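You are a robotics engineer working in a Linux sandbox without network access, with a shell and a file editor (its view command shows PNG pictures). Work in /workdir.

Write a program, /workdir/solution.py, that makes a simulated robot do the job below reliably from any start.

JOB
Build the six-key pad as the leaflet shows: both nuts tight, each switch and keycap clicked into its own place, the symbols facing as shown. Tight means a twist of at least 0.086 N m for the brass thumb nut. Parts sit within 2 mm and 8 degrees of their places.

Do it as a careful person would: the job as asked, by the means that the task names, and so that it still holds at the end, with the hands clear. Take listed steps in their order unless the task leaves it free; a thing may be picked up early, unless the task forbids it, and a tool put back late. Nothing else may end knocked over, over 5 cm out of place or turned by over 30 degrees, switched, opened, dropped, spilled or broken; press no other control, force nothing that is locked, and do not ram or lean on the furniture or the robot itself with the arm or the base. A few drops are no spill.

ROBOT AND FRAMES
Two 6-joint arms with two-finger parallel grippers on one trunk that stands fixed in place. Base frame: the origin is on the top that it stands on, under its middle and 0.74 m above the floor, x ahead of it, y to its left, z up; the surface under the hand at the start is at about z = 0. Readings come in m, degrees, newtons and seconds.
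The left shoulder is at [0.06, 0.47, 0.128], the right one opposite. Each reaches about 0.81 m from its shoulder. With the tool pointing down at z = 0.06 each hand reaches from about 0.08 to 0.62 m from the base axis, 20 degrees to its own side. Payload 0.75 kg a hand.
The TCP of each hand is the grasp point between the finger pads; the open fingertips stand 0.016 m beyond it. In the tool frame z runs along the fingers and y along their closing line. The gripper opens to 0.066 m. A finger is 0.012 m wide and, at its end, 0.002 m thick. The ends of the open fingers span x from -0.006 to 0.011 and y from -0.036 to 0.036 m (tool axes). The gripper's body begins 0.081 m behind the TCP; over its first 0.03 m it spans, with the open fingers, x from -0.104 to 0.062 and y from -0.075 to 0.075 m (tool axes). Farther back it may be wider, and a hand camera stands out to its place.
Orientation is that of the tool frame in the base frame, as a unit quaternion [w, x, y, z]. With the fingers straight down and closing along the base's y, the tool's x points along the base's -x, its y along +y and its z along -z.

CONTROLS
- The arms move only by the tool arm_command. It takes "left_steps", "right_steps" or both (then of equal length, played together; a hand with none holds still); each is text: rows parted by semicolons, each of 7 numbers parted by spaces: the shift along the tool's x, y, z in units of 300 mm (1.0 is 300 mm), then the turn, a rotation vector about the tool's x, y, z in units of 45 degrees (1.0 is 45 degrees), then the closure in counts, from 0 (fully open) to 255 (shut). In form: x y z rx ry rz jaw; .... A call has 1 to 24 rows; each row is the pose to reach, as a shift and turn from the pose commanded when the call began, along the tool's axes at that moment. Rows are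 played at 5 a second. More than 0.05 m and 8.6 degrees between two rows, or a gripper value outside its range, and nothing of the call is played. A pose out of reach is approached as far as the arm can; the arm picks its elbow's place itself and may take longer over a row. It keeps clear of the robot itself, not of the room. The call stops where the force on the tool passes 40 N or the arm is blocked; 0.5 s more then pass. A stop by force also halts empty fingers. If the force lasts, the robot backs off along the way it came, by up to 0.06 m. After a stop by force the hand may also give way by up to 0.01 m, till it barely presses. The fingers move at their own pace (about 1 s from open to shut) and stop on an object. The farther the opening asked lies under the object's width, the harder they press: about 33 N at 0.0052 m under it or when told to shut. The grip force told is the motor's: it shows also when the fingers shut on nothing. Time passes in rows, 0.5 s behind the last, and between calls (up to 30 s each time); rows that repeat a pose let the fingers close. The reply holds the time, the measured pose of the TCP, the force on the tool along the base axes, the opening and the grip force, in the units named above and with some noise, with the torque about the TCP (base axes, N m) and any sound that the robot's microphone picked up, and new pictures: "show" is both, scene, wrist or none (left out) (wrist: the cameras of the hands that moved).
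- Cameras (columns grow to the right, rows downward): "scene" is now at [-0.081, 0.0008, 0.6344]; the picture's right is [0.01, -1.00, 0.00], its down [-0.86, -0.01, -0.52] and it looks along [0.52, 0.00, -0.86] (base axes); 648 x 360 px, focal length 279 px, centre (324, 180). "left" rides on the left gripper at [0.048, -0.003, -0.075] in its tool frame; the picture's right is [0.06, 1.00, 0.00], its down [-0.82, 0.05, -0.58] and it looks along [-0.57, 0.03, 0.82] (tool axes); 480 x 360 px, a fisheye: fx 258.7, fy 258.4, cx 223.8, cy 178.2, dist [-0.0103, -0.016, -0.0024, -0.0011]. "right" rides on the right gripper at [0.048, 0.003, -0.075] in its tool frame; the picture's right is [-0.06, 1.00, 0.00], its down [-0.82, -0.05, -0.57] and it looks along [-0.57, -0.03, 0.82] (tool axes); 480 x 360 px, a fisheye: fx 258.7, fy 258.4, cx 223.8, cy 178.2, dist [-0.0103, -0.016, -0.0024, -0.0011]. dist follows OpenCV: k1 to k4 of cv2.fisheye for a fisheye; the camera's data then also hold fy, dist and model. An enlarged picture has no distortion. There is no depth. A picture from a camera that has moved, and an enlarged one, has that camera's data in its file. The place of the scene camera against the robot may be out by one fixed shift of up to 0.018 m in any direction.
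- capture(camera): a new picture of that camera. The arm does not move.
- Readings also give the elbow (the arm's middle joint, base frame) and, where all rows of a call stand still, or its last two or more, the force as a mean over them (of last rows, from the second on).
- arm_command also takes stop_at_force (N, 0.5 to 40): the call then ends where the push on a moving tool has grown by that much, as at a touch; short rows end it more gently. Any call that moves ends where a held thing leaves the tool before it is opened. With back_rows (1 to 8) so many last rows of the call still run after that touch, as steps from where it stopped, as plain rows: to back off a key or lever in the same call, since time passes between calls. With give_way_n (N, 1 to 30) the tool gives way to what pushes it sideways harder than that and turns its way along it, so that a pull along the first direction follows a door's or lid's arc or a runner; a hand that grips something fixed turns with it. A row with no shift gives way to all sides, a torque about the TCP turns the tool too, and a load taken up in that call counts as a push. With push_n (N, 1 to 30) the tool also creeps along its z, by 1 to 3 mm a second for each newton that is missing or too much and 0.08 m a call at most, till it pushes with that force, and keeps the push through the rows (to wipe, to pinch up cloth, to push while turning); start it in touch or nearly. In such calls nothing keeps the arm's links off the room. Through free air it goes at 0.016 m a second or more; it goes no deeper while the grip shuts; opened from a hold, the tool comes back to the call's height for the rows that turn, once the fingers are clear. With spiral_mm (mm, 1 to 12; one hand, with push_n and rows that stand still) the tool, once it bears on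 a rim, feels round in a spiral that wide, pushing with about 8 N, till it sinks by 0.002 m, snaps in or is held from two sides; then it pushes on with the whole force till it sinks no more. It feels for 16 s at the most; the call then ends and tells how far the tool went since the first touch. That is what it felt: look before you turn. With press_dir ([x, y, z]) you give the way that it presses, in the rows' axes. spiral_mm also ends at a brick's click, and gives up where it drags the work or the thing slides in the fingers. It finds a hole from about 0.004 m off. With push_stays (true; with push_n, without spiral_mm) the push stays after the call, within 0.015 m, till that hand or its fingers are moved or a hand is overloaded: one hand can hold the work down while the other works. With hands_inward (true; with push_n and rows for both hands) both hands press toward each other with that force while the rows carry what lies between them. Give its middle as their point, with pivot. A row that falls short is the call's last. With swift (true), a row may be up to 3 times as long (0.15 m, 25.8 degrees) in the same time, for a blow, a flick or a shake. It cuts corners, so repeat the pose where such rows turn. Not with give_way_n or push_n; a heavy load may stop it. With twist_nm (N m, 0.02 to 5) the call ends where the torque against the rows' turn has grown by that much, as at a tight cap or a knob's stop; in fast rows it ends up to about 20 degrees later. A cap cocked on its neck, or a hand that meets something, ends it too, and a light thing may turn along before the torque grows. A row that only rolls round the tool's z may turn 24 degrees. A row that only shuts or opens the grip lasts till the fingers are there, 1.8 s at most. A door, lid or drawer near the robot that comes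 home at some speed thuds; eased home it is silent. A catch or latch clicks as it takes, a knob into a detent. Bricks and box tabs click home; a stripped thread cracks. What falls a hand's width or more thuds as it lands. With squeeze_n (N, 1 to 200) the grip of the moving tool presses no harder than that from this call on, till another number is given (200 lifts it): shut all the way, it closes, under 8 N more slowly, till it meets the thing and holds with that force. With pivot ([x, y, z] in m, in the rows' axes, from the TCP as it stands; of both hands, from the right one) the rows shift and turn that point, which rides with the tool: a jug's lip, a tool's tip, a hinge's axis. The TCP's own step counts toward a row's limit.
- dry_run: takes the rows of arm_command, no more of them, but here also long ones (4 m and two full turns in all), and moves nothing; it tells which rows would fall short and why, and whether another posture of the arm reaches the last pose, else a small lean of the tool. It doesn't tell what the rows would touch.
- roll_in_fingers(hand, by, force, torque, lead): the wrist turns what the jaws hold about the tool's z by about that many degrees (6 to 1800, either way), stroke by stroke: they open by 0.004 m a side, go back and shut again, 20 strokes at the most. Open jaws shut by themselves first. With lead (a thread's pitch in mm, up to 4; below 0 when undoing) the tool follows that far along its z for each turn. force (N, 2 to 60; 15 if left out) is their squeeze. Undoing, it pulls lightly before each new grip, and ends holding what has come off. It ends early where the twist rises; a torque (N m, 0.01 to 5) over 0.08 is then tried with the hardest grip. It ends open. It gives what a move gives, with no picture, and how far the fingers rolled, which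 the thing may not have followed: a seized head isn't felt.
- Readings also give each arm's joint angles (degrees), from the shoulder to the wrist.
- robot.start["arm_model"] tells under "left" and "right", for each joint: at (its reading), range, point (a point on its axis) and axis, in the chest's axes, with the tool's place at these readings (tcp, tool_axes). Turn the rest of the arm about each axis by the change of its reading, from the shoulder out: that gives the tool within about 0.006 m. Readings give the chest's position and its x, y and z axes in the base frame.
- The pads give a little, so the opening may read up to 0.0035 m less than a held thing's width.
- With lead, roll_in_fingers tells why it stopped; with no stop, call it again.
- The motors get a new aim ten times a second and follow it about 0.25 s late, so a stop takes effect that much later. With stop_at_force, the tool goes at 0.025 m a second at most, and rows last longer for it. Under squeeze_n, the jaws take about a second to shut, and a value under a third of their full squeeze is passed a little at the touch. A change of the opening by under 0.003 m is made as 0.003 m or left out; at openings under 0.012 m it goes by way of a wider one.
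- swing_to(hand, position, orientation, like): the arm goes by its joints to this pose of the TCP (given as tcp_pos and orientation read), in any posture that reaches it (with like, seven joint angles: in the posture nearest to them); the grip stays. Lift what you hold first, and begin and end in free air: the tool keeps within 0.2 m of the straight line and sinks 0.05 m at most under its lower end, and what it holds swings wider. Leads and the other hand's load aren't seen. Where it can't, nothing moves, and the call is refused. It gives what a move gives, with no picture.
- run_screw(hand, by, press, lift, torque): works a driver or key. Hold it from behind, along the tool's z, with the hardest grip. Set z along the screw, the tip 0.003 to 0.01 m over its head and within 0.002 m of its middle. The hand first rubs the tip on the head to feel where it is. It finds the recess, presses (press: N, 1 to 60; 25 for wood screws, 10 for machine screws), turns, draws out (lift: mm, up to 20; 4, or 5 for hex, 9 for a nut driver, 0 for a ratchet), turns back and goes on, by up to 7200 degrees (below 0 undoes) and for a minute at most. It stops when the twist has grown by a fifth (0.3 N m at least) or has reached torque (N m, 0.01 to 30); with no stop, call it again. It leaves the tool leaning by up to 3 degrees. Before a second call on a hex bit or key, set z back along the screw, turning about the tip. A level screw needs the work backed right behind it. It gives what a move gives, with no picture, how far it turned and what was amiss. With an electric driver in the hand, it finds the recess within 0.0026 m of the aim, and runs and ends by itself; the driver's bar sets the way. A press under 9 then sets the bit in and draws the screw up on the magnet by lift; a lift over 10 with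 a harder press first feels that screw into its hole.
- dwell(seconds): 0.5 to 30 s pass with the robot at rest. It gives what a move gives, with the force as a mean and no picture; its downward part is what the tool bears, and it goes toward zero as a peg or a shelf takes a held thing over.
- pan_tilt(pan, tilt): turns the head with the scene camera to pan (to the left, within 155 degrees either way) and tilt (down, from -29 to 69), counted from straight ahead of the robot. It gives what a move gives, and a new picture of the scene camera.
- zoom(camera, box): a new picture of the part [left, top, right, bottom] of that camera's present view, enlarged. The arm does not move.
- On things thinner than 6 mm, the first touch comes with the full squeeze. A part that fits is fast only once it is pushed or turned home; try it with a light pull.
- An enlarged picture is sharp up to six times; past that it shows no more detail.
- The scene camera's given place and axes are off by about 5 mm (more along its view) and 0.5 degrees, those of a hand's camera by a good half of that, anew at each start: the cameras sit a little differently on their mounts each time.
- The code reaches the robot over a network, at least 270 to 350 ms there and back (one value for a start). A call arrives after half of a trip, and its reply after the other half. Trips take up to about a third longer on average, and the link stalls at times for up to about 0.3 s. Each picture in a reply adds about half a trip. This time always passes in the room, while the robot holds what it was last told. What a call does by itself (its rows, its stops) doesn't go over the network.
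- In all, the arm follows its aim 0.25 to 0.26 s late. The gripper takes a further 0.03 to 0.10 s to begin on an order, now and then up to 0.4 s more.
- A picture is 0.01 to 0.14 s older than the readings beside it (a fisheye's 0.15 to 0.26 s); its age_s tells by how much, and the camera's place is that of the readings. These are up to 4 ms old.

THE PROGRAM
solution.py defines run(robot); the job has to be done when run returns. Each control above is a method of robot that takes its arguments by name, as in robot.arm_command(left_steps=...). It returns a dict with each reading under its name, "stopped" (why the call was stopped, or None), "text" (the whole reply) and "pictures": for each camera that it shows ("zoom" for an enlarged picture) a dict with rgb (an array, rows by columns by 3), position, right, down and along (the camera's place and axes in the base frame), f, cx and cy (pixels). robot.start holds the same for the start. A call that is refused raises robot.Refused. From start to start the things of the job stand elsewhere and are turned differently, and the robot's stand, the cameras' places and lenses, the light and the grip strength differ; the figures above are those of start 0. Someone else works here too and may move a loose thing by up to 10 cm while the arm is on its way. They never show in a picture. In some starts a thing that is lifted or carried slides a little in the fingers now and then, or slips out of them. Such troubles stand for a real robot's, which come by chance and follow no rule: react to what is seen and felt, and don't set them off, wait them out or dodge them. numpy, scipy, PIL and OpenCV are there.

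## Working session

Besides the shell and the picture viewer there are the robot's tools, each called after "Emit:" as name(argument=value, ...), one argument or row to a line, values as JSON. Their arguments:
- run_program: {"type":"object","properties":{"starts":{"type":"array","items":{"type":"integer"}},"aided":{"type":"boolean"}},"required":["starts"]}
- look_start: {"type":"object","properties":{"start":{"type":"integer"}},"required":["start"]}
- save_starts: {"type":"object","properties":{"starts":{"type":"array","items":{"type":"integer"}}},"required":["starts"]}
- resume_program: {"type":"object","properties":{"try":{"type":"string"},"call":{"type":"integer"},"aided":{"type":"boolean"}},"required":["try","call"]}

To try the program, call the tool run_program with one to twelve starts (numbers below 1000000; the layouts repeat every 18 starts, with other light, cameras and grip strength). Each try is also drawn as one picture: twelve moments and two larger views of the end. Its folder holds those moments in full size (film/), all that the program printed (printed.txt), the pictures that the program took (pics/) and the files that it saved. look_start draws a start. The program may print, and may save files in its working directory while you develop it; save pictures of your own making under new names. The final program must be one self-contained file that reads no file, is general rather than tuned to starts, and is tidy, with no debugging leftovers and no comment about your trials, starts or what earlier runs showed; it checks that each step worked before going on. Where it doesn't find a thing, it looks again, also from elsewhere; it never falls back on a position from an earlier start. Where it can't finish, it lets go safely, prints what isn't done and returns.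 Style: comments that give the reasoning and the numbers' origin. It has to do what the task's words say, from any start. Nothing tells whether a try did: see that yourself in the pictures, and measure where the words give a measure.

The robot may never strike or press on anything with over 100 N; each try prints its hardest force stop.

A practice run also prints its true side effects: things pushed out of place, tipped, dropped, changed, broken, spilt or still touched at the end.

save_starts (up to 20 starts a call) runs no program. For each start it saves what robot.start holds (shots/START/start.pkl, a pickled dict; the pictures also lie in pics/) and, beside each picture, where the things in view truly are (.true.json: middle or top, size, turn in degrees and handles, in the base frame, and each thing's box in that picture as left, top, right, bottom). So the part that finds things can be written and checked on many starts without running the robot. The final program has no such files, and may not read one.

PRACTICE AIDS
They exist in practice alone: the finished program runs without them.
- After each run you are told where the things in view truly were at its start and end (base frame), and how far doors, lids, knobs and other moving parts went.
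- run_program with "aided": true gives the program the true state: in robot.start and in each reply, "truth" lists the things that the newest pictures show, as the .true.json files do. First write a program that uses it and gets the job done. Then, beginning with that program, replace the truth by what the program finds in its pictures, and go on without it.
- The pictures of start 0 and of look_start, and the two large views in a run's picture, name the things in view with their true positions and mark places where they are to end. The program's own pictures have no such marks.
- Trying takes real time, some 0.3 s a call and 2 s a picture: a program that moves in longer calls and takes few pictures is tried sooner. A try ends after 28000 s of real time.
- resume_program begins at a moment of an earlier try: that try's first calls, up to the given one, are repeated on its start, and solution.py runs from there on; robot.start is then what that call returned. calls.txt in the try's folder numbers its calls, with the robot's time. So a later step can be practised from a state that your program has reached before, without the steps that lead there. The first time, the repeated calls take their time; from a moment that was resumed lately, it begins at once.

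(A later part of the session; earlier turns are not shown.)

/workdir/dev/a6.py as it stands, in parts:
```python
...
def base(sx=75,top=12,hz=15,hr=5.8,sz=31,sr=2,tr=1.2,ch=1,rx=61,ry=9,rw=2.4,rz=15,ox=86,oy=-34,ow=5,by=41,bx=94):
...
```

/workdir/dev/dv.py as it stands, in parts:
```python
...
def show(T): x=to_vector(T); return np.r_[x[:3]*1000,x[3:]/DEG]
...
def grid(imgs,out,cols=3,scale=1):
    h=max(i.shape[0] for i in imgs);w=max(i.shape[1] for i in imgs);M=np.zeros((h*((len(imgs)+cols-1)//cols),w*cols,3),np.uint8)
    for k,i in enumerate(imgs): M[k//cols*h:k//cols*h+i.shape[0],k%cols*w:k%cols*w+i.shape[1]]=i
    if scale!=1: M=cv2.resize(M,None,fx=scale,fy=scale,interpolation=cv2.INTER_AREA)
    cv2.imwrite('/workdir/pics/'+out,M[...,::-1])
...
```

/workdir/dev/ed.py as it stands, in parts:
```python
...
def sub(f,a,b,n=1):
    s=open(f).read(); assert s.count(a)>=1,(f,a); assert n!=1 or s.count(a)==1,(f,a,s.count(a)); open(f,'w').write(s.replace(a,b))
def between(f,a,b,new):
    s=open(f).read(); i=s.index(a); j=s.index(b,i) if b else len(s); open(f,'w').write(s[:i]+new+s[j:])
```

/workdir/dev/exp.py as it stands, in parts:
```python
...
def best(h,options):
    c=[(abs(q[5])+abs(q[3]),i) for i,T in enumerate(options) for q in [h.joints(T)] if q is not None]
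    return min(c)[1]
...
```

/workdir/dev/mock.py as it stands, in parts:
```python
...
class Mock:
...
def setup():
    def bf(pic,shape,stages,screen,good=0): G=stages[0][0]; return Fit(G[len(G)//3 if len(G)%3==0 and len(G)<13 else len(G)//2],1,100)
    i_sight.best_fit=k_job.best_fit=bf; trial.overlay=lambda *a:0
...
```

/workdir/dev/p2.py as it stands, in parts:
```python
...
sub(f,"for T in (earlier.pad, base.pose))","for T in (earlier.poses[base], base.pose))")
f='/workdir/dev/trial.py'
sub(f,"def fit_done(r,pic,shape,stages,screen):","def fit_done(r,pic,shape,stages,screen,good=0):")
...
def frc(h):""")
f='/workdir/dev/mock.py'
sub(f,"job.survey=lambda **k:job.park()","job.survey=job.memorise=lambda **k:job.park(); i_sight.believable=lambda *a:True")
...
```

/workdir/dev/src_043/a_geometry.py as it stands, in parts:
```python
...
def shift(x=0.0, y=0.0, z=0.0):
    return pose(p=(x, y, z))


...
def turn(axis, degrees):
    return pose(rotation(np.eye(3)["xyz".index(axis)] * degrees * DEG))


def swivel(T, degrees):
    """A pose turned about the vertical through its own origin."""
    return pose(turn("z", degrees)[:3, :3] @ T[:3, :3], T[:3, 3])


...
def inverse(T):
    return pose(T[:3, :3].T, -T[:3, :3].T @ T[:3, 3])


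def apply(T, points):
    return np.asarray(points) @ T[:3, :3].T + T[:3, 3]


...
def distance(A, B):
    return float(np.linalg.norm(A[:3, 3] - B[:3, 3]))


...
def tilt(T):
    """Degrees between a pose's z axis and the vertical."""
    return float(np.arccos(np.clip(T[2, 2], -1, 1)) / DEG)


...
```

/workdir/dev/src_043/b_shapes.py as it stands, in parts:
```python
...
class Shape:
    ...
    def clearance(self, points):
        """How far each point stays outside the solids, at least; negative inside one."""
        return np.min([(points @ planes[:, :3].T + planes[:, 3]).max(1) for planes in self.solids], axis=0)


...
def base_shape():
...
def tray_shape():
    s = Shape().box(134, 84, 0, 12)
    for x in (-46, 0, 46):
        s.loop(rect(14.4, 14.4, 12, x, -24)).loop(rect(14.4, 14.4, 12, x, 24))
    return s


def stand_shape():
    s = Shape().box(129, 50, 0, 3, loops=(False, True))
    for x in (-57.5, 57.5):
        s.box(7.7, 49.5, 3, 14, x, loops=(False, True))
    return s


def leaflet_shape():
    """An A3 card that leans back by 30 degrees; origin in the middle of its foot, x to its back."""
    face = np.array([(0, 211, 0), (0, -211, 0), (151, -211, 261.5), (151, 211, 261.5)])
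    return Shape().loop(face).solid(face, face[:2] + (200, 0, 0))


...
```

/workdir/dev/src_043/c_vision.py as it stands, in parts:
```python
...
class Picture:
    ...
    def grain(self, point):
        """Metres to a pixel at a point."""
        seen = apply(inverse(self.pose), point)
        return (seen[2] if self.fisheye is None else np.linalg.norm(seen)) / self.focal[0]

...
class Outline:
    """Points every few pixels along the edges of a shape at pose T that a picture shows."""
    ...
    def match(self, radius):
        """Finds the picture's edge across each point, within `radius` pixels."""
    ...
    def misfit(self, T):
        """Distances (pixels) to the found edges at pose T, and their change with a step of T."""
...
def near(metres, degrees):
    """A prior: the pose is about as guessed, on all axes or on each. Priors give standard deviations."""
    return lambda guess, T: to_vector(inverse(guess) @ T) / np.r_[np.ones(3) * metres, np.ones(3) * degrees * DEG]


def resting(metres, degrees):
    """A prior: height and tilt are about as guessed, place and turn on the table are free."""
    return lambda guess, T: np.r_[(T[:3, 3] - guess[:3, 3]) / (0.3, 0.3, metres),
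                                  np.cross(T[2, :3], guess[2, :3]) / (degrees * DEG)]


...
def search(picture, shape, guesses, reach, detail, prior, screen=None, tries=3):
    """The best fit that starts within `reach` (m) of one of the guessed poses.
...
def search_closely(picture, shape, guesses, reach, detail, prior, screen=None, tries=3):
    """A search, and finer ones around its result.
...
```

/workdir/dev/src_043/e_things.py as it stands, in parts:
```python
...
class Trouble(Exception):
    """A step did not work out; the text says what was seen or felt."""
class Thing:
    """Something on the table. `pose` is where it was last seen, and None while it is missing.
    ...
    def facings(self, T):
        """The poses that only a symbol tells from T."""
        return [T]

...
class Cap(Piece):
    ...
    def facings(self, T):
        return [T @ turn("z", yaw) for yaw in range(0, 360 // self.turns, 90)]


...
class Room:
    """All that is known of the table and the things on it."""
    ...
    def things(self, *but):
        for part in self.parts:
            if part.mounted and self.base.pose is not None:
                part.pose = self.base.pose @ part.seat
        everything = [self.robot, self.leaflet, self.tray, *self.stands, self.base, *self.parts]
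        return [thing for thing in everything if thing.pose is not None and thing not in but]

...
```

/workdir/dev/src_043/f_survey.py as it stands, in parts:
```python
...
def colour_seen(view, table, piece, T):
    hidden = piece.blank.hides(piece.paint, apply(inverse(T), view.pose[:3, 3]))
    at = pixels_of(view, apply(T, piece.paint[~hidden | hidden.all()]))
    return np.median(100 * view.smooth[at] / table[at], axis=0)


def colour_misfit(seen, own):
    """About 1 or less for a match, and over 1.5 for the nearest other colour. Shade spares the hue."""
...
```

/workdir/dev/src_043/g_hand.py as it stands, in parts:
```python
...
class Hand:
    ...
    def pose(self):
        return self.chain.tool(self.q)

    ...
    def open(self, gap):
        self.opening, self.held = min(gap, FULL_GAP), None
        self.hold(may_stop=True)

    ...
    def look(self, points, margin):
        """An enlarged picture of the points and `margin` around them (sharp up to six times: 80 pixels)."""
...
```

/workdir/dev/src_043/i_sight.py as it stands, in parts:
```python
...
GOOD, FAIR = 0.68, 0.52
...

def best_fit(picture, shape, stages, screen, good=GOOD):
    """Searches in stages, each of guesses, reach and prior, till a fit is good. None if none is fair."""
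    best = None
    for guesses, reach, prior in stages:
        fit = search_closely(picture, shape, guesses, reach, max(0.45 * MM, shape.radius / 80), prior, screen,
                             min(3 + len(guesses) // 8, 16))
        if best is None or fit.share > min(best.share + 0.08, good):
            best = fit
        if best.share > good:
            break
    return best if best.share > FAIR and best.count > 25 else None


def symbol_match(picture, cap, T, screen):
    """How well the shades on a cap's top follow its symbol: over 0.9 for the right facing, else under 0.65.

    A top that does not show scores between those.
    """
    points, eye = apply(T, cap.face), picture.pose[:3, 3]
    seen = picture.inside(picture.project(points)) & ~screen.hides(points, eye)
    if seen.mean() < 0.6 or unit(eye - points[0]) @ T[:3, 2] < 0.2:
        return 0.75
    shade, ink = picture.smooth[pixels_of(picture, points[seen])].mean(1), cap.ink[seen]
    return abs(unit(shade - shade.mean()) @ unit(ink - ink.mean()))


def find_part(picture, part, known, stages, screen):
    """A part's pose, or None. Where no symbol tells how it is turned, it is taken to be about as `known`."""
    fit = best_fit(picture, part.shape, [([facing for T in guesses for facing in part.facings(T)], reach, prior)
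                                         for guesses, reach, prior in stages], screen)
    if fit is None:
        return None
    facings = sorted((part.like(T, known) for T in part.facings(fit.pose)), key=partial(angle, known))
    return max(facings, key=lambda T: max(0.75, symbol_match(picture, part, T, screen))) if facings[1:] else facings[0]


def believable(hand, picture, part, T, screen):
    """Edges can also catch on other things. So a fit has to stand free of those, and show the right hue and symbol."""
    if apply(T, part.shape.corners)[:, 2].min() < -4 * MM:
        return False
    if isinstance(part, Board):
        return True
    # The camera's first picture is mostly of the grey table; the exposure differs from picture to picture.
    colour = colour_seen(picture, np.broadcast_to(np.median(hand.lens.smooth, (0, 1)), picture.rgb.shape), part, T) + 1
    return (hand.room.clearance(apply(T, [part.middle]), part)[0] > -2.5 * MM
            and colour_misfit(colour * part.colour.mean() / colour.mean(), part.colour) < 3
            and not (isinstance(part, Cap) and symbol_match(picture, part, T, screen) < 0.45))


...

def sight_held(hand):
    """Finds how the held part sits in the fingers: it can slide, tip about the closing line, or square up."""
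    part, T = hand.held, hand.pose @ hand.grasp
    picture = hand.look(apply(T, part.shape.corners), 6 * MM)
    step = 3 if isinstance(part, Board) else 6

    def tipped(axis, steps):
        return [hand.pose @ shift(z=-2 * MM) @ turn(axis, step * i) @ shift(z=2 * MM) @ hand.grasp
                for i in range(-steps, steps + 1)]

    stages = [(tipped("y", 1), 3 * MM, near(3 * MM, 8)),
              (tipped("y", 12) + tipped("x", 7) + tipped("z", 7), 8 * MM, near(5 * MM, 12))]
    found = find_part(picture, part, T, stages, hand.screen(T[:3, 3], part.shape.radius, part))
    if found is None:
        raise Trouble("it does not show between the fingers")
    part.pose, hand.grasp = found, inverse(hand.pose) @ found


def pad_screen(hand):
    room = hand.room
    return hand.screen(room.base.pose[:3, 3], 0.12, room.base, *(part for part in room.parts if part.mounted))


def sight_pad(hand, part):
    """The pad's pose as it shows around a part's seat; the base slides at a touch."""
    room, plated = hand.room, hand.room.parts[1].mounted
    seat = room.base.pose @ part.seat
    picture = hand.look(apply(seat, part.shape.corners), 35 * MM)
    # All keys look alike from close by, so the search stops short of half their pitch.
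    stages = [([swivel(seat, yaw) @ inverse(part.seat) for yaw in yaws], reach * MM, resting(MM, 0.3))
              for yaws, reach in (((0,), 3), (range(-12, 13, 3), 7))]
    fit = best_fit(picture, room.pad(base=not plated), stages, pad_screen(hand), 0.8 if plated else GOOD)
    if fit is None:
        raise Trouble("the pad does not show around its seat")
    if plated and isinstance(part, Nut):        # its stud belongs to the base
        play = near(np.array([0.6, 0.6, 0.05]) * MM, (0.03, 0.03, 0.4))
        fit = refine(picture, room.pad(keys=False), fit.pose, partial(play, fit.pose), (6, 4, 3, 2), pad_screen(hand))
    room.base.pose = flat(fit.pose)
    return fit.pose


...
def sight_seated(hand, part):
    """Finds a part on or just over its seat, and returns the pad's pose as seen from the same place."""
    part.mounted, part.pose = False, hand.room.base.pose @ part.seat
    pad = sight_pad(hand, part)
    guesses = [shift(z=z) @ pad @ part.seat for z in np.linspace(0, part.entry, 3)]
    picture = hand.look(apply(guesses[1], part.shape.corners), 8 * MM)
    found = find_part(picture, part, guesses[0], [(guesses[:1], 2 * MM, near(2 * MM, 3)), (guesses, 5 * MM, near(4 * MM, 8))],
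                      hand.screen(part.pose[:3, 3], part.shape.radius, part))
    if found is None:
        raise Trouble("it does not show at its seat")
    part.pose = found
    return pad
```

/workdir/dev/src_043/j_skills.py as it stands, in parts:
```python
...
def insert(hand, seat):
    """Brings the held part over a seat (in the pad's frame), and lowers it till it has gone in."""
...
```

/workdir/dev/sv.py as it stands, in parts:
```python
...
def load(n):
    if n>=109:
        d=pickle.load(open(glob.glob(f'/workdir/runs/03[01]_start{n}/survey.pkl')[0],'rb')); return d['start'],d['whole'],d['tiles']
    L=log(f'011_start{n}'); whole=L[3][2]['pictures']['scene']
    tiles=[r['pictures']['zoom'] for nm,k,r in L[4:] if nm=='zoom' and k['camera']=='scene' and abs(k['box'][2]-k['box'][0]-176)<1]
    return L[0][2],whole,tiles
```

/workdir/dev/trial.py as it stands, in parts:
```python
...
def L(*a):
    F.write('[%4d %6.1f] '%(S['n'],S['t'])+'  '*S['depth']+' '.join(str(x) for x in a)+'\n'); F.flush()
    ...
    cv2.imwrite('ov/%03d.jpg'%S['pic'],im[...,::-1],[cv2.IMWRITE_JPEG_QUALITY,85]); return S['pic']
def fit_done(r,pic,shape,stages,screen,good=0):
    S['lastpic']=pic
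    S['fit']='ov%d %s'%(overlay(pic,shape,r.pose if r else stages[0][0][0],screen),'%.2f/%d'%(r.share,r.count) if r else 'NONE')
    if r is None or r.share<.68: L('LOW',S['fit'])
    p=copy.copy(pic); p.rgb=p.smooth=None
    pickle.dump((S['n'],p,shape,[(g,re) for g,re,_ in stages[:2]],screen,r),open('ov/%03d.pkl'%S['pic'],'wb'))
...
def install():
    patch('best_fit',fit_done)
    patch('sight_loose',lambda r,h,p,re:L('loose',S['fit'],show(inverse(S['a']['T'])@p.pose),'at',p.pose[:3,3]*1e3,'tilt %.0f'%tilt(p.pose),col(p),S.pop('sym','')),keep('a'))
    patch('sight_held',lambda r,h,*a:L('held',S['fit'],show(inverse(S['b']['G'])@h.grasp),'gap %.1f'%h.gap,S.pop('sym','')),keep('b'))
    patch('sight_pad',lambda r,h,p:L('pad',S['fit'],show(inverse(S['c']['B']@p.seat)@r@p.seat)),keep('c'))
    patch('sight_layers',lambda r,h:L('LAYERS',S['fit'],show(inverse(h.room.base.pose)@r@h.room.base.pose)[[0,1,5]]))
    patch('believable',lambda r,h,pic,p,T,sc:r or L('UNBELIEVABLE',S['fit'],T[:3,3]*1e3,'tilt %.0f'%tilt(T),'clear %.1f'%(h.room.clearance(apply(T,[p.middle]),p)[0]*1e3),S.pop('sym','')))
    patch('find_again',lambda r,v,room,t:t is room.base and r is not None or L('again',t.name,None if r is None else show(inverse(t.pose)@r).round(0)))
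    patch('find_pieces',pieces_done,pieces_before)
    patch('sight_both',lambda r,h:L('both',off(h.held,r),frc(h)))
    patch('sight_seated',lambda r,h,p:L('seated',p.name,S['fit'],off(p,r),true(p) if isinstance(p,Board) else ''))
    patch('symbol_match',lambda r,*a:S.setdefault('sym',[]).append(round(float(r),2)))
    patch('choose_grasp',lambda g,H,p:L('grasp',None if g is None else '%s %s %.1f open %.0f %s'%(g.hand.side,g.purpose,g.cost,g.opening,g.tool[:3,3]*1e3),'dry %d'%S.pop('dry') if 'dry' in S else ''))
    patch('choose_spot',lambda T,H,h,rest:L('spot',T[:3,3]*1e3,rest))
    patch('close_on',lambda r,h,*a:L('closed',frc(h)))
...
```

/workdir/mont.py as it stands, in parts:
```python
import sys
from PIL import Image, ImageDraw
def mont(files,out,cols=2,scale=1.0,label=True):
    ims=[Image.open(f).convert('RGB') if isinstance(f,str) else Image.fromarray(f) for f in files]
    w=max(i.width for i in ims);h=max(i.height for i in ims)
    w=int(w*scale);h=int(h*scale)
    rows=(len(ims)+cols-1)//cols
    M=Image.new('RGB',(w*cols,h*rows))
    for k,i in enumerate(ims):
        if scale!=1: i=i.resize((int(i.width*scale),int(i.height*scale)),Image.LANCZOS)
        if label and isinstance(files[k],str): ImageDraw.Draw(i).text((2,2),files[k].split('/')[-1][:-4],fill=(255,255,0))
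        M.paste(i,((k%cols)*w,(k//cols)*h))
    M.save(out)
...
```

View /workdir/pics/m.png

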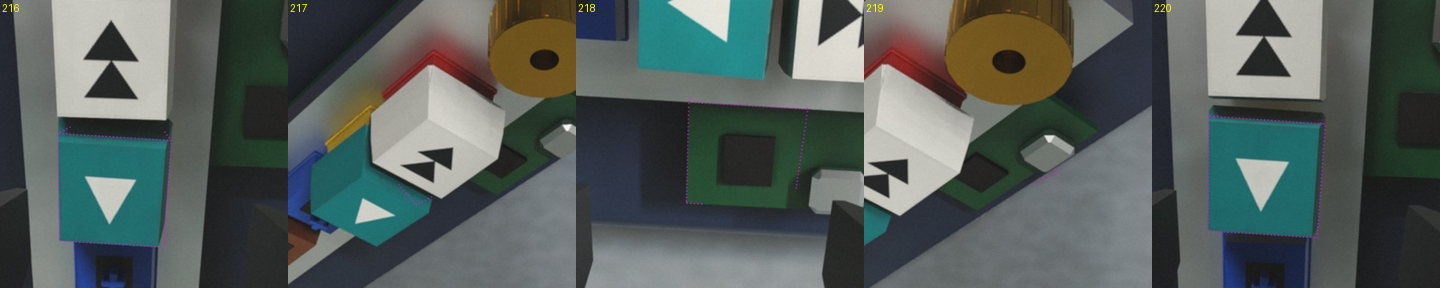

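```bash
cd /workdir; for s in "136 black" "136 pink" "152 orange"; do set -- $s; echo "#### $s"; awk "/===== $2 keycap/{p=1} p&&/=====/&&!/$2/{exit} p" runs/043_start$1/trace.txt | grep "both\|click\|TAMP\|seated\|PRINT\|closed\|press (3\|loose" | sed 's/  */ /g; s/colour.*//' | cut -c1-150; done
```

```text
#### 136 black
[1676 2508.3] loose ov247 0.95/312 [-0.75 0.83 1.37 0.05 0.22 0.09] at [ 180.91 -115.05 1.42] tilt 0 
[1679 2512.4] loose ov248 0.90/364 [ 0.17 -0.03 -0.16 0.1 0.03 -0.09] at [ 181.01 -114.91 1.26] tilt 0 
[1686 2522.5] closed F[-0.1, -1.6, 4.4] Tz-0.06 gap15.6
[1693 2532.9] both [-0.05 -0.4 13.76 -0.05 0.23 0.1 ] aside 0.41 h 13.79 F[0.5, 2.5, 2.2] Tz0.01 gap15.6
[1697 2539.9] both [ 0.31 0.32 8.07 -0.12 -0.19 0.1 ] aside 0.46 h 8.10 F[-1.1, 0.0, 2.2] Tz-0.05 gap15.6
[1718 2569.2] press (3, 6, 6) F[2.4, 4.0, 12.6] Tz-0.01 gap15.6 [ 0.08 -0.9 0.05]
[1721 2570.6] both [ 0.78 0.22 1.03 0.07 -3.59 -0.5 ] aside 0.88 h 1.35 F[1.2, 3.4, 12.5] Tz0.00 gap15.6
[1727 2578.6] seated black keycap ov257 0.92/376 [ 1.15 -0.11 1.06 -0. -0.45 -0.41] aside 1.19 h 1.10 
[1739 2598.5] press (32, 34, 34) F[-1.6, -4.0, 27.7] Tz-0.01 gap0.0 [ 0.22 -1.65 0. ]
[1740 2600.0] press (36, 38, 38) F[-4.5, -11.6, 28.4] Tz0.00 gap0.0 [ 0.23 -1.53 0.08]
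[1741 2601.4] click False F[1.1, -0.4, 34.7] Tz-0.02 gap0.0
[1742 2603.4] TAMP False
[1745 2604.7] seated black keycap ov259 0.94/345 [ 0.57 -0.07 -0.65 -0.12 7.95 -0.16] aside 0.63 h 0.05 
[1745 2604.7] PRINT The black keycap: it is not home.
[1760 2627.4] loose ov260 0.87/280 [-0.36 0.12 1.35 0.22 1.07 -0.31] at [308.9 70.81 32.83] tilt 9 
[1764 2633.1] loose ov262 0.73/353 [-0.15 -0.03 -0.07 0.03 0.39 0.11] at [308.88 70.98 32.78] tilt 10 
[1769 2640.8] closed F[-1.9, 3.1, -0.4] Tz-0.03 gap16.0
[1776 2648.1] both [ 0.22 0.03 14.89 -0.12 0.36 -0.01] aside 0.22 h 14.94 F[4.3, -6.0, -0.4] Tz0.05 gap16.0
[1780 2653.5] both [ 0.25 -0.82 5.82 -0.25 -0.05 0.02] aside 0.86 h 5.84 F[0.1, 0.7, 2.0] Tz-0.01 gap16.0
[1790 2669.1] press (3, 6, 6) F[2.0, -2.6, 9.6] Tz0.04 gap16.0 [ 0.09 0.75 -0.31]
[1793 2670.5] both [-0.48 -0.06 0.99 0.07 -0.09 -0.09] aside 0.49 h 1.01 F[1.7, -2.6, 9.9] Tz0.00 gap16.0
[1796 2677.8] click True F[2.0, -1.8, 16.1] Tz0.04 gap16.0
#### 136 pink
[1814 2701.2] loose ov270 0.95/299 [-0.48 0.97 1.17 0.34 0.18 -0.28] at [470.77 67.45 1.27] tilt 0 
[1817 2705.4] loose ov271 0.94/386 [-0.2 0.33 -0.04 0.14 -0.06 -0.04] at [470.39 67.37 1.22] tilt 0 
[1828 2720.4] closed F[3.8, -5.5, 0.9] Tz-0.01 gap16.3
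[1835 2730.1] both [-0.11 -0.91 15.24 -0.14 0.07 0.25] aside 0.94 h 15.25 F[0.0, -0.6, 2.6] Tz0.01 gap16.3
[1841 2738.8] both [ 0.17 -0.44 7.62 -0.14 0. 0.04] aside 0.48 h 7.63 F[0.6, 0.3, 2.7] Tz0.00 gap16.3
[1851 2755.3] press (3, 6, 6) F[-0.5, 1.5, 7.2] Tz-0.04 gap16.3 [ 0.09 0.77 -0.68]
[1854 2756.7] both [-0.1 0.01 1.03 0.07 -0.28 -0.27] aside 0.12 h 1.06 F[-1.0, 1.4, 7.3] Tz-0.01 gap16.3
[1861 2770.2] press (32, 34, 34) F[1.6, -1.3, 23.0] Tz0.08 gap16.3 [-0.05 0.41 -0.22]
[1862 2771.7] press (36, 38, 38) F[-0.2, -1.0, 24.6] Tz0.04 gap16.3 [-0.35 0.12 -0.83]
[1864 2774.6] click False F[-0.8, 1.6, 31.4] Tz0.06 gap16.7
[1870 2780.1] seated pink keycap ov280 0.95/313 [-0.57 -0.27 0.37 -0.17 0.01 -0.16] aside 0.65 h 0.38 
[1886 2805.1] press (32, 34, 34) F[-0.8, 2.8, 25.2] Tz0.00 gap0.0 [0.49 1.18 0.02]
[1887 2806.5] press (36, 38, 38) F[0.3, 1.7, 28.6] Tz0.03 gap0.0 [ 0.51 1.15 -0.06]
[1889 2809.4] click False F[-0.3, 2.1, 38.1] Tz0.01 gap0.0
[1890 2811.3] TAMP False
[1893 2812.6] seated pink keycap ov282 0.86/329 [-0.76 -0.19 -0.07 0.08 -7.51 0.35] aside 0.85 h 0.59 
[1893 2812.6] PRINT The pink keycap: it is not home.
[1908 2834.1] loose ov283 0.92/257 [ 0.07 0.48 0.59 -0.3 -1.27 -0.3 ] at [308.7 51.24 32.75] tilt 9 
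[1912 2840.2] loose ov285 0.98/336 [-0.17 -0.23 -0.2 0.03 -0.15 -0.1 ] at [308.47 51.38 32.53] tilt 9 
[1921 2852.6] closed F[2.2, -2.4, 0.8] Tz-0.04 gap16.0
[1928 2859.7] both [-1.06 -0.17 16.57 -0.1 0.12 0.22] aside 1.09 h 16.59 F[-3.1, 6.2, -0.2] Tz-0.02 gap16.0
[1934 2867.5] both [-1.28 -0.11 7.81 -0.04 -0.21 0.05] aside 1.28 h 7.83 F[0.0, -1.0, 1.8] Tz0.01 gap16.0
[1940 2878.9] press (3, 6, 6) F[2.0, -2.9, 10.4] Tz-0.02 gap16.0 [ 0.58 0.11 -0.56]
[1943 2880.2] both [-0.13 0.02 1.02 0.13 -0.29 -0.12] aside 0.14 h 1.06 F[1.7, -1.8, 11.0] Tz0.01 gap16.0
[1948 2890.8] click True F[2.1, -3.1, 19.5] Tz0.05 gap16.0
[1954 2902.2] PRINT The pad is built.
#### 152 orange
[1680 2707.2] loose ov252 0.93/280 [-0.21 -1.07 0.76 0.01 -0.07 -0.32] at [424.46 -24.47 0.81] tilt 0 
[1683 2712.0] loose ov253 0.88/409 [-0.26 -0.19 0.11 -0.05 0.25 0.04] at [424.46 -24.79 0.92] tilt 0 
[1695 2728.8] closed F[2.0, 2.8, -2.4] Tz0.02 gap15.7
[1702 2738.7] both [-0.75 0.01 14.57 0.13 -0.4 -0.21] aside 0.76 h 14.62 F[-0.8, -5.4, 0.1] Tz0.02 gap15.4
[1706 2746.2] both [-0.53 1.85 6.82 0.41 -0.36 0.53] aside 1.98 h 6.89 F[-1.6, -5.9, -0.1] Tz0.01 gap15.4
[1716 2764.4] press (3, 6, 6) F[-0.7, -3.2, 6.4] Tz0.00 gap15.4 [ 0. 0.11 -0.8 ]
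[1719 2765.8] both [ 0.06 0.13 0.59 0.15 -0.86 0.27] aside 0.18 h 0.68 F[-2.3, -3.2, 7.1] Tz-0.01 gap15.4
[1725 2776.4] seated orange keycap ov262 0.84/317 [-0.21 -0.58 -1.03 -0.05 -0.28 -1.62] aside 0.80 h -1.01 
[1739 2801.8] press (32, 34, 34) F[-2.2, -7.8, 25.1] Tz0.05 gap0.0 [-0.07 -0.51 0.12]
[1740 2803.3] press (36, 38, 38) F[-1.5, -4.7, 28.0] Tz0.00 gap0.0 [-0.04 -0.68 -0.08]
[1743 2807.9] click False F[-2.1, -7.7, 35.5] Tz0.02 gap0.0
[1744 2809.9] TAMP False
[1747 2811.2] seated orange keycap ov264 0.86/274 [-0.68 -0.64 -1.82 0.06 -0.1 0.24] aside 0.96 h -1.80 
[1747 2811.2] PRINT The orange keycap: it is not home.
[1763 2837.1] loose ov265 0.97/287 [-0.46 0.32 1.93 -0.15 0.27 -0.25] at [199.53 86.05 32.68] tilt 0 
[1767 2843.3] loose ov267 0.98/374 [-0.41 0.14 0.11 0.09 0.38 0.08] at [199.1 86.05 32.8 ] tilt 0 
[1774 2854.1] closed F[-1.9, 4.1, -0.5] Tz-0.04 gap15.7
[1782 2867.1] both [ 0.54 0.39 15.34 -0.36 0.04 -0.15] aside 0.69 h 15.38 F[0.2, 0.8, 0.7] Tz0.01 gap15.7
[1788 2875.2] both [ 0.58 -0.08 7.99 0.67 -0.17 0.04] aside 0.59 h 8.06 F[-1.0, -0.8, 1.9] Tz0.00 gap15.7
[1794 2886.2] press (3, 6, 6) F[1.7, -0.3, 7.9] Tz0.06 gap15.7 [0.45 0.65 0.26]
[1797 2887.7] both [ 0.46 0.21 1.84 0.09 -0.15 0.2 ] aside 0.53 h 1.86 F[0.5, 0.0, 8.2] Tz0.04 gap15.7
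[1798 2892.0] click True F[0.1, -0.7, 8.8] Tz0.00 gap15.7
```

```bash
cd /workdir; for s in 152 139 140; do echo "### $s"; grep -B9 -A8 "does not show between" runs/043_start$s/trace.txt | grep -v "travel\|settle" | sed 's/  */ /g; s/colour.*//' | cut -c1-170; done
```

```text
### 152
[1032 1673.6] grasp left seat 1.3 open 27 [0. 0. 2.5] 
[1039 1691.3] loose ov153 0.85/419 [ 0.11 -0.48 -0.48 0.39 -0.08 -0.13] at [251.74 -9.87 7.08] tilt 32 
[1039 1691.3] grasp left seat 1.3 open 27 [0. 0. 2.5] 
[1042 1695.7] loose ov154 0.85/472 [-0.21 0.1 -0.25 -0.37 0.34 0.11] at [251.96 -10.12 6.98] tilt 32 
[1047 1703.8] closed F[-1.6, 6.3, 3.1] Tz0.04 gap12.9
[1050 1707.0] LOW ov155 NONE
[1050 1707.0] PRINT The brown switch: it does not show between the fingers.
[1050 1707.0] free hands
[1051 1710.1] spot [240. -10. 7.53] 32.0
[1055 1721.8] DROP brown switch tcp [0.2443, -0.0018, 0.0657]
[1071 1736.3] again tray [-0. 0. 0. 0. 0. 0.]
[1071 1736.3] again brown switch None
[1071 1736.3] LEAD changed brown switch [312. 75. 8.] 32 true [([0.31, 0.076, 0.009], 32)]
[1071 1736.3] survey missing [] base [191.03 81.87 0. 0. 0. 18.51]
### 139
[1005 1523.2] pad ov136 0.90/626 [ 0.15 -0.22 0.8 0.01 -0.04 0.02]
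[1005 1523.2] both [-0.57 -1.37 14.49 0.22 -0.15 -0.11] aside 1.50 h 14.52 F[0.6, -0.3, 3.0] Tz0.03 gap13.1
[1008 1529.2] LOW ov137 0.56/403
[1008 1529.2] held ov137 0.56/403 [-0.02 -0.01 -0.02 -0.04 0.08 -0. ] gap 13.1 
[1009 1529.2] pad ov138 0.91/623 [-0.82 -0.7 0.13 -0.01 0.02 -0.01]
[1009 1529.2] both [ 0.29 -0.57 8.85 -0.1 0.02 -0.14] aside 0.65 h 8.86 F[-1.2, 5.3, 0.5] Tz-0.01 gap13.1
[1025 1552.0] press (3, 6, 6) F[0.6, -5.6, 4.1] Tz-0.02 gap13.1 [-0.19 -0.37 -2.38]
[1027 1553.3] LOW ov139 NONE
[1027 1553.3] PRINT The brown switch: it does not show between the fingers.
[1027 1553.3] free hands
[1028 1556.8] * arm_command ['heard: snap', "stopped in row 3 (left hand): the force on the tool changed by as much as was asked; the commanded pose now lies on the row's
[1042 1565.6] again tray [-0. -0. 0. 0. 0. 0.]
[1042 1565.6] again stand [-0. 0. 0. 0. 0. -0.]
[1042 1565.6] again stand [-0. 0. 0. 0. 0. -0.]
[1042 1565.6] survey missing [] base [ 185.62 8.13 0. -0. -0. -119.1 ]
[1052 1565.6] again tray [ 0. -0. 0. 0. 0. 0.]
### 140
[1243 1941.2] held ov169 0.86/354 [ 0.02 0.01 -0.85 0.57 0.17 0.07] gap 13.0 
[1244 1941.2] pad ov170 0.95/646 [-0.16 -0.05 0.08 0.05 -0.08 0.05]
[1244 1941.2] both [-1.32 -1.92 15.2 -0.66 -0.09 0.11] aside 2.34 h 15.26 F[-0.5, -0.1, 1.7] Tz-0.03 gap13.0
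[1247 1946.2] held ov171 0.80/355 [ 0.03 -0. 0.08 0.1 0.09 -0.04] gap 12.8 
[1248 1946.2] pad ov172 0.93/632 [-0.08 0.16 0.19 0.05 -0.09 -0.03]
[1248 1946.2] both [-1.65 -0.32 8.64 -0.24 -0.09 0.06] aside 1.69 h 8.67 F[-0.4, 0.7, 2.2] Tz0.03 gap12.8
[1258 1961.0] press (3, 6, 6) F[1.2, 1.1, 6.0] Tz-0.03 gap12.8 [-0.28 -0.42 -1.24]
[1260 1962.4] LOW ov173 NONE
[1260 1962.4] PRINT The green switch: it does not show between the fingers.
[1260 1962.4] free hands
[1261 1965.8] * arm_command ['heard: snap', "stopped in row 3 (right hand): the force on the tool changed by as much as was asked; the commanded pose now lies on the row'
[1275 1973.8] again tray [-0. 0. 0. 0. 0. -0.]
[1275 1973.8] again stand [ 0. -0. 0. 0. 0. 0.]
[1275 1973.8] again stand [ 0. -0. 0. 0. 0. 0.]
[1275 1973.8] survey missing [] base [275.52 -72.53 0. 0. 0. 3.92]
[1285 1973.8] again tray [-0. 0. 0. 0. 0. 0.]
```

```bash
cd /workdir; python mont.py pics/m.png 5 0.6 runs/043_start152/ov/155.jpg runs/043_start139/ov/137.jpg runs/043_start139/ov/139.jpg runs/043_start140/ov/171.jpg runs/043_start140/ov/173.jpg; grep -h "LOW" runs/043_*/trace.txt | wc -l; for s in runs/043_*; do awk -v s=${s: -3} '/=====/{p=$4" "$5; if ($2=="=====") p=$3" "$4} /LOW/{getline n; split(n,a,"]"); split(a[2],b," "); printf "%s:%s:%s:%s  ", s,p,b[1],$NF}' $s/trace.txt; done; echo
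```

```text
55
118:===== yellow:loose:0.62/249  118:===== yellow:loose:0.64/338  118:===== yellow:held:0.66/391  118:===== brown:loose:0.62/394  118:===== brown:held:0.65/438  118:green switch:held:0.66/318  118:purple switch:loose:0.67/339  118:purple switch:held:0.64/349  118:purple switch:held:0.60/324  118:purple switch:held:0.66/518  118:teal keycap:PRINT:NONE  118:teal keycap:PRINT:NONE  121:brown switch:held:0.65/353  121:purple switch:held:0.66/361  129:===== blue:held:0.67/419  129:===== brown:held:0.66/298  129:===== brown:held:0.68/358  130:===== right:seated:0.66/263  130:===== blue:held:0.60/433  130:===== blue:held:0.67/428  130:brown switch:held:0.61/423  130:brown switch:held:0.66/411  130:brown switch:held:0.65/371  130:brown switch:held:0.64/365  130:purple switch:held:0.66/427  130:purple switch:held:0.65/423  130:grey keycap:loose:0.67/428  130:black keycap:held:0.67/356  130:black keycap:held:0.68/350  130:black keycap:held:0.67/354  135:===== red:held:0.67/359  135:black keycap:held:0.68/342  135:black keycap:held:0.67/343  135:black keycap:held:0.64/273  136:===== yellow:loose:0.61/316  136:purple switch:held:0.66/361  136:black keycap:held:0.66/331  137:green switch:held:0.63/441  139:===== red:held:0.67/309  139:===== red:held:0.65/394  139:===== brown:held:0.64/494  139:===== brown:held:0.67/401  139:===== brown:held:0.56/404  139:===== brown:held:0.56/403  139:===== brown:PRINT:NONE  139:green switch:held:0.58/376  139:purple switch:held:0.66/356  139:black keycap:held:0.68/334  140:green switch:PRINT:NONE  140:pink keycap:held:0.60/222  141:===== blue:held:0.67/357  141:===== green:held:0.67/360  152:===== red:loose:0.68/501  152:brown switch:PRINT:NONE  152:black keycap:held:0.67/357  
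```

View /workdir/pics/m.png

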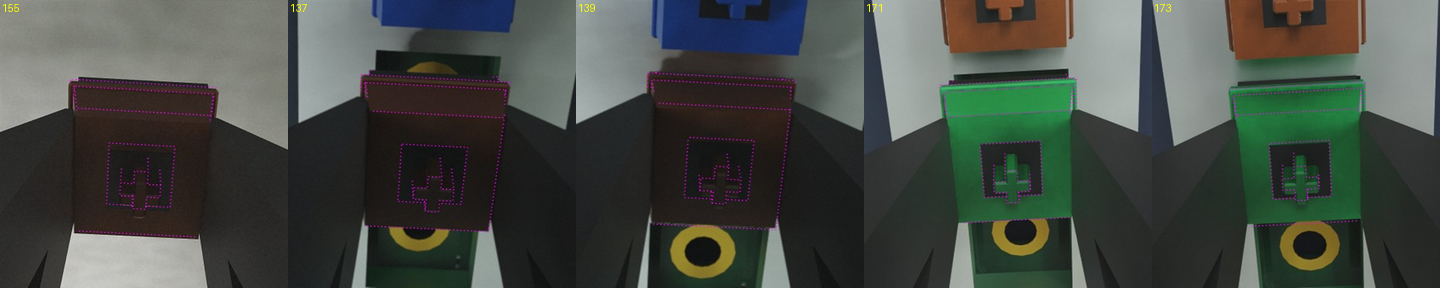

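```bash
cd /workdir; cat > dev/rp.py <<'EOF'
"""replay helpers: the original picture of an overlay"""
from dv import *
from k_job import *
_J={}
def ov(run,s,n):
    d='/workdir/runs/%03d_start%d/'%(run,s)
    if d not in _J: _J[d]=[(f,json.load(open(f))) for f in glob.glob(d+'pics/*_zoom.json')]
    call,p,shape,st,screen,fit=pickle.load(open(d+'ov/%03d.pkl'%n,'rb'))
    jpg=cv2.imread(d+'ov/%03d.jpg'%n).astype(np.float32); best=(1e9,None)
    for f,j in _J[d]:
        if abs(j['f']-p.focal[0])<.06 and abs(j['cx']-.5-p.centre[0])<.06 and abs(j['cy']-.5-p.centre[1])<.06:
            im=cv2.imread(f[:-4]+'png')
            if im.shape==jpg.shape: best=min(best,(float(np.abs(im-jpg).mean()),f))
    p.rgb=cv2.imread(best[1][:-4]+'png')[...,::-1].copy(); p.smooth=cv2.GaussianBlur(p.rgb.astype(np.float32),(0,0),1)
    return p,shape,st,screen,fit
if __name__=='__main__':
    ims=[]
    for s,n in ((152,155),(139,137),(139,139),(140,171),(140,173)):
        p,shape,st,screen,fit=ov(43,s,n)
        for (g,re),pr in zip(st,(near(3*MM,8),near(5*MM,12))):
            f=search_closely(p,shape,g,re,.45*MM,pr,screen,min(3+len(g)//8,16)); print(s,n,p.rgb.shape,'grain %.3f'%(p.grain(f.pose[:3,3])*1e3),'%.2f/%d'%(f.share,f.count),show(inverse(st[0][0][1])@f.pose))
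        o=Outline(p,shape,f.pose,5,screen); o.match(2); m,_=o.misfit(f.pose); im=cv2.resize(p.rgb,None,fx=1.4,fy=1.4)
        for u,w,e in zip(o.pixels*1.4,o.weights,m): cv2.circle(im,(int(u[0]),int(u[1])),2,(255,0,0) if abs(e)>1 else (0,255,0) if w>.3 else (255,255,0),-1)
        ims.append(im[100:600,100:580])
    grid(ims,'m.png',5,.75)
EOF
cd dev; python rp.py
```

```text
152 155 (480, 480, 3) grain 0.064 0.43/457 [ 1.41 -0.17  2.89 -1.   -3.31  0.61]
152 155 (480, 480, 3) grain 0.064 0.44/457 [ 1.42 -0.17  2.9  -1.01 -3.32  0.61]
139 137 (480, 480, 3) grain 0.066 0.56/403 [-0.02 -0.01 -0.02 -0.04  0.08 -0.  ]
139 137 (480, 480, 3) grain 0.066 0.56/404 [-0.01 -0.01 -0.02 -0.05  0.08 -0.  ]
139 139 (480, 480, 3) grain 0.066 0.49/386 [ 0.07 -0.01 -0.01  0.14 -0.26  0.14]
139 139 (480, 480, 3) grain 0.066 0.47/390 [ 0.09 -0.01  0.02  0.12 -0.28  0.19]
140 171 (480, 480, 3) grain 0.072 0.80/355 [ 0.03 -0.    0.08  0.1   0.09 -0.04]
140 171 (480, 480, 3) grain 0.072 0.80/354 [ 0.03 -0.    0.09  0.1   0.09 -0.04]
140 173 (480, 480, 3) grain 0.070 0.51/388 [ 1.36  0.28  3.13  1.76  8.13 -0.72]
140 173 (480, 480, 3) grain 0.070 0.52/393 [ 1.39  0.28  3.27  1.7   8.65 -0.71]
```

View /workdir/pics/m.png

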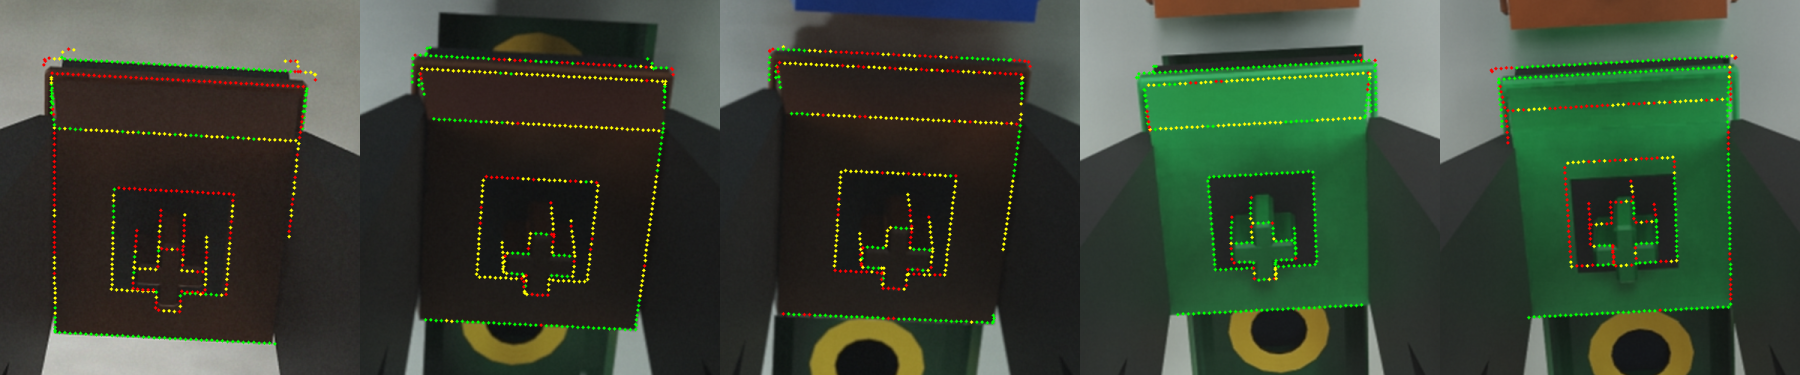

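```bash
cd /workdir/dev; cat > rp2.py <<'EOF'
from rp import *
import re
for d in sorted(glob.glob('/workdir/runs/043_start*/')):
    s=int(d[-4:-1]); L=open(d+'trace.txt').read().split('\n'); out=[]
    for l,nx in zip(L,L[1:]):
        m=re.search(r'LOW ov(\d+) (\S+)',l)
        if m and ('held' in nx or 'between' in nx):
            p,shape,st,screen,fit=ov(43,s,int(m.group(1)))
            f=search_closely(p,shape,st[0][0][1:2],.3*MM,.45*MM,near(3*MM,8),screen)
            dd=show(inverse(fit.pose if fit else st[0][0][1])@f.pose)
            out.append('%s>%.2f(%.1fmm %.0f°)'%(m.group(2)[:4],f.share,np.linalg.norm(dd[:3]),np.linalg.norm(dd[3:])))
    print(s,' '.join(out))
EOF
python rp2.py
```

```text
118 0.66>0.65(0.0mm 0°) 0.65>0.64(0.0mm 0°) 0.66>0.65(0.0mm 0°) 0.64>0.64(0.0mm 0°) 0.60>0.18(1.2mm 13°) 0.66>0.65(0.0mm 0°)
121 0.65>0.65(0.0mm 0°) 0.66>0.65(0.0mm 0°)
126 
129 0.67>0.67(0.0mm 0°) 0.66>0.66(0.0mm 0°) 0.68>0.67(0.0mm 0°)
130 0.60>0.60(0.0mm 0°) 0.67>0.69(0.0mm 0°) 0.61>0.63(0.0mm 0°) 0.66>0.66(0.0mm 0°) 0.65>0.64(0.0mm 0°) 0.64>0.64(0.0mm 0°) 0.66>0.65(0.0mm 0°) 0.65>0.65(0.0mm 0°) 0.67>0.51(0.1mm 90°) 0.68>0.54(0.1mm 90°) 0.67>0.48(0.2mm 90°)
135 0.67>0.66(0.0mm 0°) 0.68>0.55(0.1mm 90°) 0.67>0.52(0.0mm 90°) 0.64>0.44(0.5mm 90°)
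136 0.66>0.66(0.0mm 0°) 0.66>0.51(0.6mm 90°)
137 0.63>0.68(2.1mm 3°)
139 0.67>0.67(0.0mm 0°) 0.65>0.65(0.0mm 0°) 0.64>0.64(0.0mm 0°) 0.67>0.67(0.0mm 0°) 0.56>0.57(0.0mm 0°) 0.56>0.56(0.0mm 0°) NONE>0.49(0.1mm 0°) 0.58>0.58(0.0mm 0°) 0.66>0.65(0.0mm 0°) 0.68>0.50(0.1mm 90°)
140 NONE>0.78(0.0mm 0°) 0.60>0.41(3.8mm 1°)
141 0.67>0.67(0.0mm 0°) 0.67>0.68(0.0mm 0°)
152 NONE>0.68(0.5mm 0°) 0.67>0.49(0.1mm 90°)
```

```bash
cd /workdir/dev; cat > rp3.py <<'EOF'
from rp import *
import re
N=0
for s in map(int,sys.argv[1:]):
    d='/workdir/runs/043_start%d/'%s; out=[]
    for l in open(d+'trace.txt'):
        if '=====' in l: part=l.split('===== ')[1].split(' cpu')[0]
        m=re.search(r'held ov(\d+)',l)
        if m:
            p,shape,st,screen,fit=ov(43,s,int(m.group(1))); g=st[0][0]; k=len(g)//3
            f=search_closely(p,shape,g[k:2*k],.3*MM,max(.45*MM,shape.radius/80),near(3*MM,8),screen); N+=1
            dd=show(inverse(fit.pose)@f.pose); a,b=np.linalg.norm(dd[:3]),np.linalg.norm(dd[3:5])
            if (a>.25 or b>1) and f.share>.6: out.append('%s %.2f>%.2f(%.1fmm %.0f°)'%(part[:3]+part.split()[-1][0],fit.share,f.share,a,b))
    print(s,N,' '.join(out))
EOF
(OMP_NUM_THREADS=1 python rp3.py 118 130 139 > /tmp/a.txt &  OMP_NUM_THREADS=1 python rp3.py 135 152 137 > /tmp/b.txt; wait); cat /tmp/a.txt /tmp/b.txt
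```

```text
118 77 reds 0.69>0.67(0.4mm 3°)
130 181 reds 0.71>0.64(1.3mm 2°) reds 0.73>0.66(0.4mm 3°) reds 0.77>0.75(0.3mm 3°)
139 264 
135 90 yels 0.77>0.86(0.4mm 3°) bros 0.71>0.73(0.9mm 1°)
152 190 
137 282 yels 0.72>0.70(0.4mm 3°) blus 0.72>0.74(0.7mm 5°) blus 0.73>0.72(0.5mm 4°) bros 0.76>0.70(0.9mm 8°) gres 0.63>0.68(2.1mm 3°)
```

```bash
cd /workdir; cat > dev/p3.py <<'EOF'
from ed import *
f='/workdir/src/i_sight.py'
between(f,"def best_fit(","def symbol_match",'''def fair(fit):
    return fit.share > FAIR


def best_fit(picture, shape, stages, screen, passes=fair, good=GOOD):
    """Searches in stages, each of guesses, reach and prior, till a fit is good. None if none `passes`."""
    best = None
    for guesses, reach, prior in stages:
        fit = search_closely(picture, shape, guesses, reach, max(0.45 * MM, shape.radius / 80), prior, screen,
                             min(3 + len(guesses) // 8, 16))
        if (best is None or fit.share > min(best.share + 0.08, good)) and fit.count > 25 and passes(fit):
            best = fit
            if fit.share > good:
                break
    return best


''')
sub(f,"def find_part(picture, part, known, stages, screen):","def find_part(picture, part, known, stages, screen, passes=fair):")
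sub(f,"for guesses, reach, prior in stages], screen)","for guesses, reach, prior in stages], screen, passes)")
between(f,"def believable(","def sight_held",'''def believable(hand, picture, part, screen, fit):
    """Edges can also catch on other things. So a fit has to stand free of those, and show the right hue and symbol."""
    T = fit.pose
    if not fair(fit) or apply(T, part.shape.corners)[:, 2].min() < -4 * MM:
        return False
    if isinstance(part, Board):
        return True
    if isinstance(part, Cap) and max(symbol_match(picture, part, facing, screen) for facing in part.facings(T)) < 0.45:
        return False
    # The camera's first picture is mostly of the grey table; the exposure differs from picture to picture.
    colour = colour_seen(picture, np.broadcast_to(np.median(hand.lens.smooth, (0, 1)), picture.rgb.shape), part, T) + 1
    return (colour_misfit(colour * part.colour.mean() / colour.mean(), part.colour) < 3
            and hand.room.clearance(apply(T, [part.middle]), part)[0] > -2.5 * MM)


def seat_guesses(part, pad):
    return [shift(z=z) @ pad @ part.seat for z in np.linspace(0, part.entry, 3)]


def loose_stages(part, pad, reach):
    """Where to search for a part: as it was last seen, then on each of its sides, then at any tilt."""
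    T = part.pose
    if isinstance(part, Board):
        return [([shift(z=z * MM) @ swivel(T, yaw) @ turn("x", roll) for z in (-4, 0, 4) for yaw in yaws for roll in rolls],
                 reach, near(5 * MM, 5)) for yaws, rolls in (((-2, 0, 2), (0,)), (range(-8, 9, 2), (-12, 0, 12)))]
    middle, level = apply(T, part.middle), max(0.0, apply(T, part.shape.corners)[:, 2].min())
    # The scene camera cannot tell how high up on the pad a piece has landed; often it is at its seat.
    levels = level + np.array([0] if level < 4 * MM else [0, 7, -7]) * MM
    stages = [([swivel(T, yaw) for yaw in (-7, 0, 7)], reach, resting(1.5 * MM, 2)),
              ([guess for z in levels for guess in part.guesses(middle, z, part.rests)], reach + 4 * MM, resting(2 * MM, 3)),
              (part.guesses(middle, level, range(0, 180, 15)), reach + 4 * MM, near(6 * MM, 15))]
    if pad is not None and distance(T, pad @ part.seat) < 0.025:
        stages.insert(1, (seat_guesses(part, pad), 5 * MM, near(4 * MM, 8)))
    return stages


def sight_loose(hand, part, reach):
    """Finds a part that lies within `reach` of where it was, though maybe on another side."""
    T = part.pose
    picture = hand.look(apply(T, part.shape.corners), reach + 2 * MM)
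    screen = hand.screen(T[:3, 3], part.shape.radius, part)
    found = find_part(picture, part, T, loose_stages(part, hand.room.base.pose, reach), screen,
                      partial(believable, hand, picture, part, screen))
    if found is None:
        if isinstance(part, Piece):
            part.pose = None
            part.bad_leads.append(T)
        raise Trouble("it is not where it was last seen")
    part.pose = found


''')
between(f,"    stages = [(tipped(\"y\", 1)","    if found is None:\n        raise Trouble(\"it does not show between",'''    stages = [(tipped("y", 1), 3 * MM, near(3 * MM, 8)), ([T], 0.3 * MM, near(3 * MM, 8)),
              (tipped("y", 12) + tipped("x", 7) + tipped("z", 7), 8 * MM, near(5 * MM, 12))]
    # In the gripper's shade a dark part's edges are faint; but the jaws tell that it is there.
    found = find_part(picture, part, T, stages, hand.screen(T[:3, 3], part.shape.radius, part), lambda fit: fit.share > 0.42)
''')
sub(f,"pad_screen(hand), 0.8 if plated else GOOD)","pad_screen(hand), good=0.8 if plated else GOOD)")
sub(f,"    guesses = [shift(z=z) @ pad @ part.seat for z in np.linspace(0, part.entry, 3)]\n","    guesses = seat_guesses(part, pad)\n")
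f='/workdir/dev/trial.py'
sub(f,"def fit_done(r,pic,shape,stages,screen,good=0):","def fit_done(r,pic,shape,stages,screen,passes=0,good=0):")
sub(f,"""lambda r,h,pic,p,T,sc:r or L('UNBELIEVABLE',S['fit'],T[:3,3]*1e3,'tilt %.0f'%tilt(T),'clear %.1f'%(h.room.clearance(apply(T,[p.middle]),p)[0]*1e3),S.pop('sym',''))""",
"""lambda r,h,pic,p,sc,f:(S.pop('sym',''),r or f.share<FAIR or L('UNBELIEVABLE','%.2f/%d'%(f.share,f.count),f.pose[:3,3]*1e3,'tilt %.0f'%tilt(f.pose),'clear %.1f'%(h.room.clearance(apply(f.pose,[p.middle]),p)[0]*1e3)))""")
f='/workdir/dev/mock.py'
sub(f,"def bf(pic,shape,stages,screen,good=0):","def bf(pic,shape,stages,screen,passes=0,good=0):")
EOF
cd dev; python p3.py; cat > rp4.py <<'EOF'
from rp import *
import time
from types import SimpleNamespace as NS
d='/workdir/runs/043_start118/'
room=Room.__new__(Room); room.robot=Thing('r',None); room.leaflet,room.tray=Thing('l',leaflet_shape()),Thing('t',tray_shape()); room.stands=[Thing('s',stand_shape()) for _ in 'ab']; room.base,room.parts=Thing('base',base_shape()),kit()
_,st,_=pickle.load(open(sorted(glob.glob(d+'ov/sv15*.pkl'))[0],'rb'))
for t,(T,m,b) in zip([room.leaflet,room.tray,*room.stands,room.base,*room.parts],st): t.pose,t.mounted=T,m
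part=room.parts[11]; hand=NS(room=room,lens=NS(smooth=cv2.imread(d+'pics/000_left.png')[...,::-1]))
for n in (216,217,218,219,220):
    p,shape,stg,screen,fit=ov(43,118,n); part.pose=stg[0][0][4]; t=time.time()
    T=find_part(p,part,part.pose,loose_stages(part,room.base.pose,.01),screen,partial(believable,hand,p,part,screen))
    print(n,None if T is None else show(inverse(room.base.pose@part.seat)@T),'%.1fs'%(time.time()-t))
EOF
python rp4.py
```

```text
216 [-0.47  0.05  1.64  0.13 -0.17 -1.61] 0.9s
217 [-1.7  -1.42  2.44  0.08  0.   -1.42] 0.7s
218 None 5.8s
219 None 3.8s
220 [-0.31  0.01  1.61  0.12  0.17 -1.52] 0.8s
```

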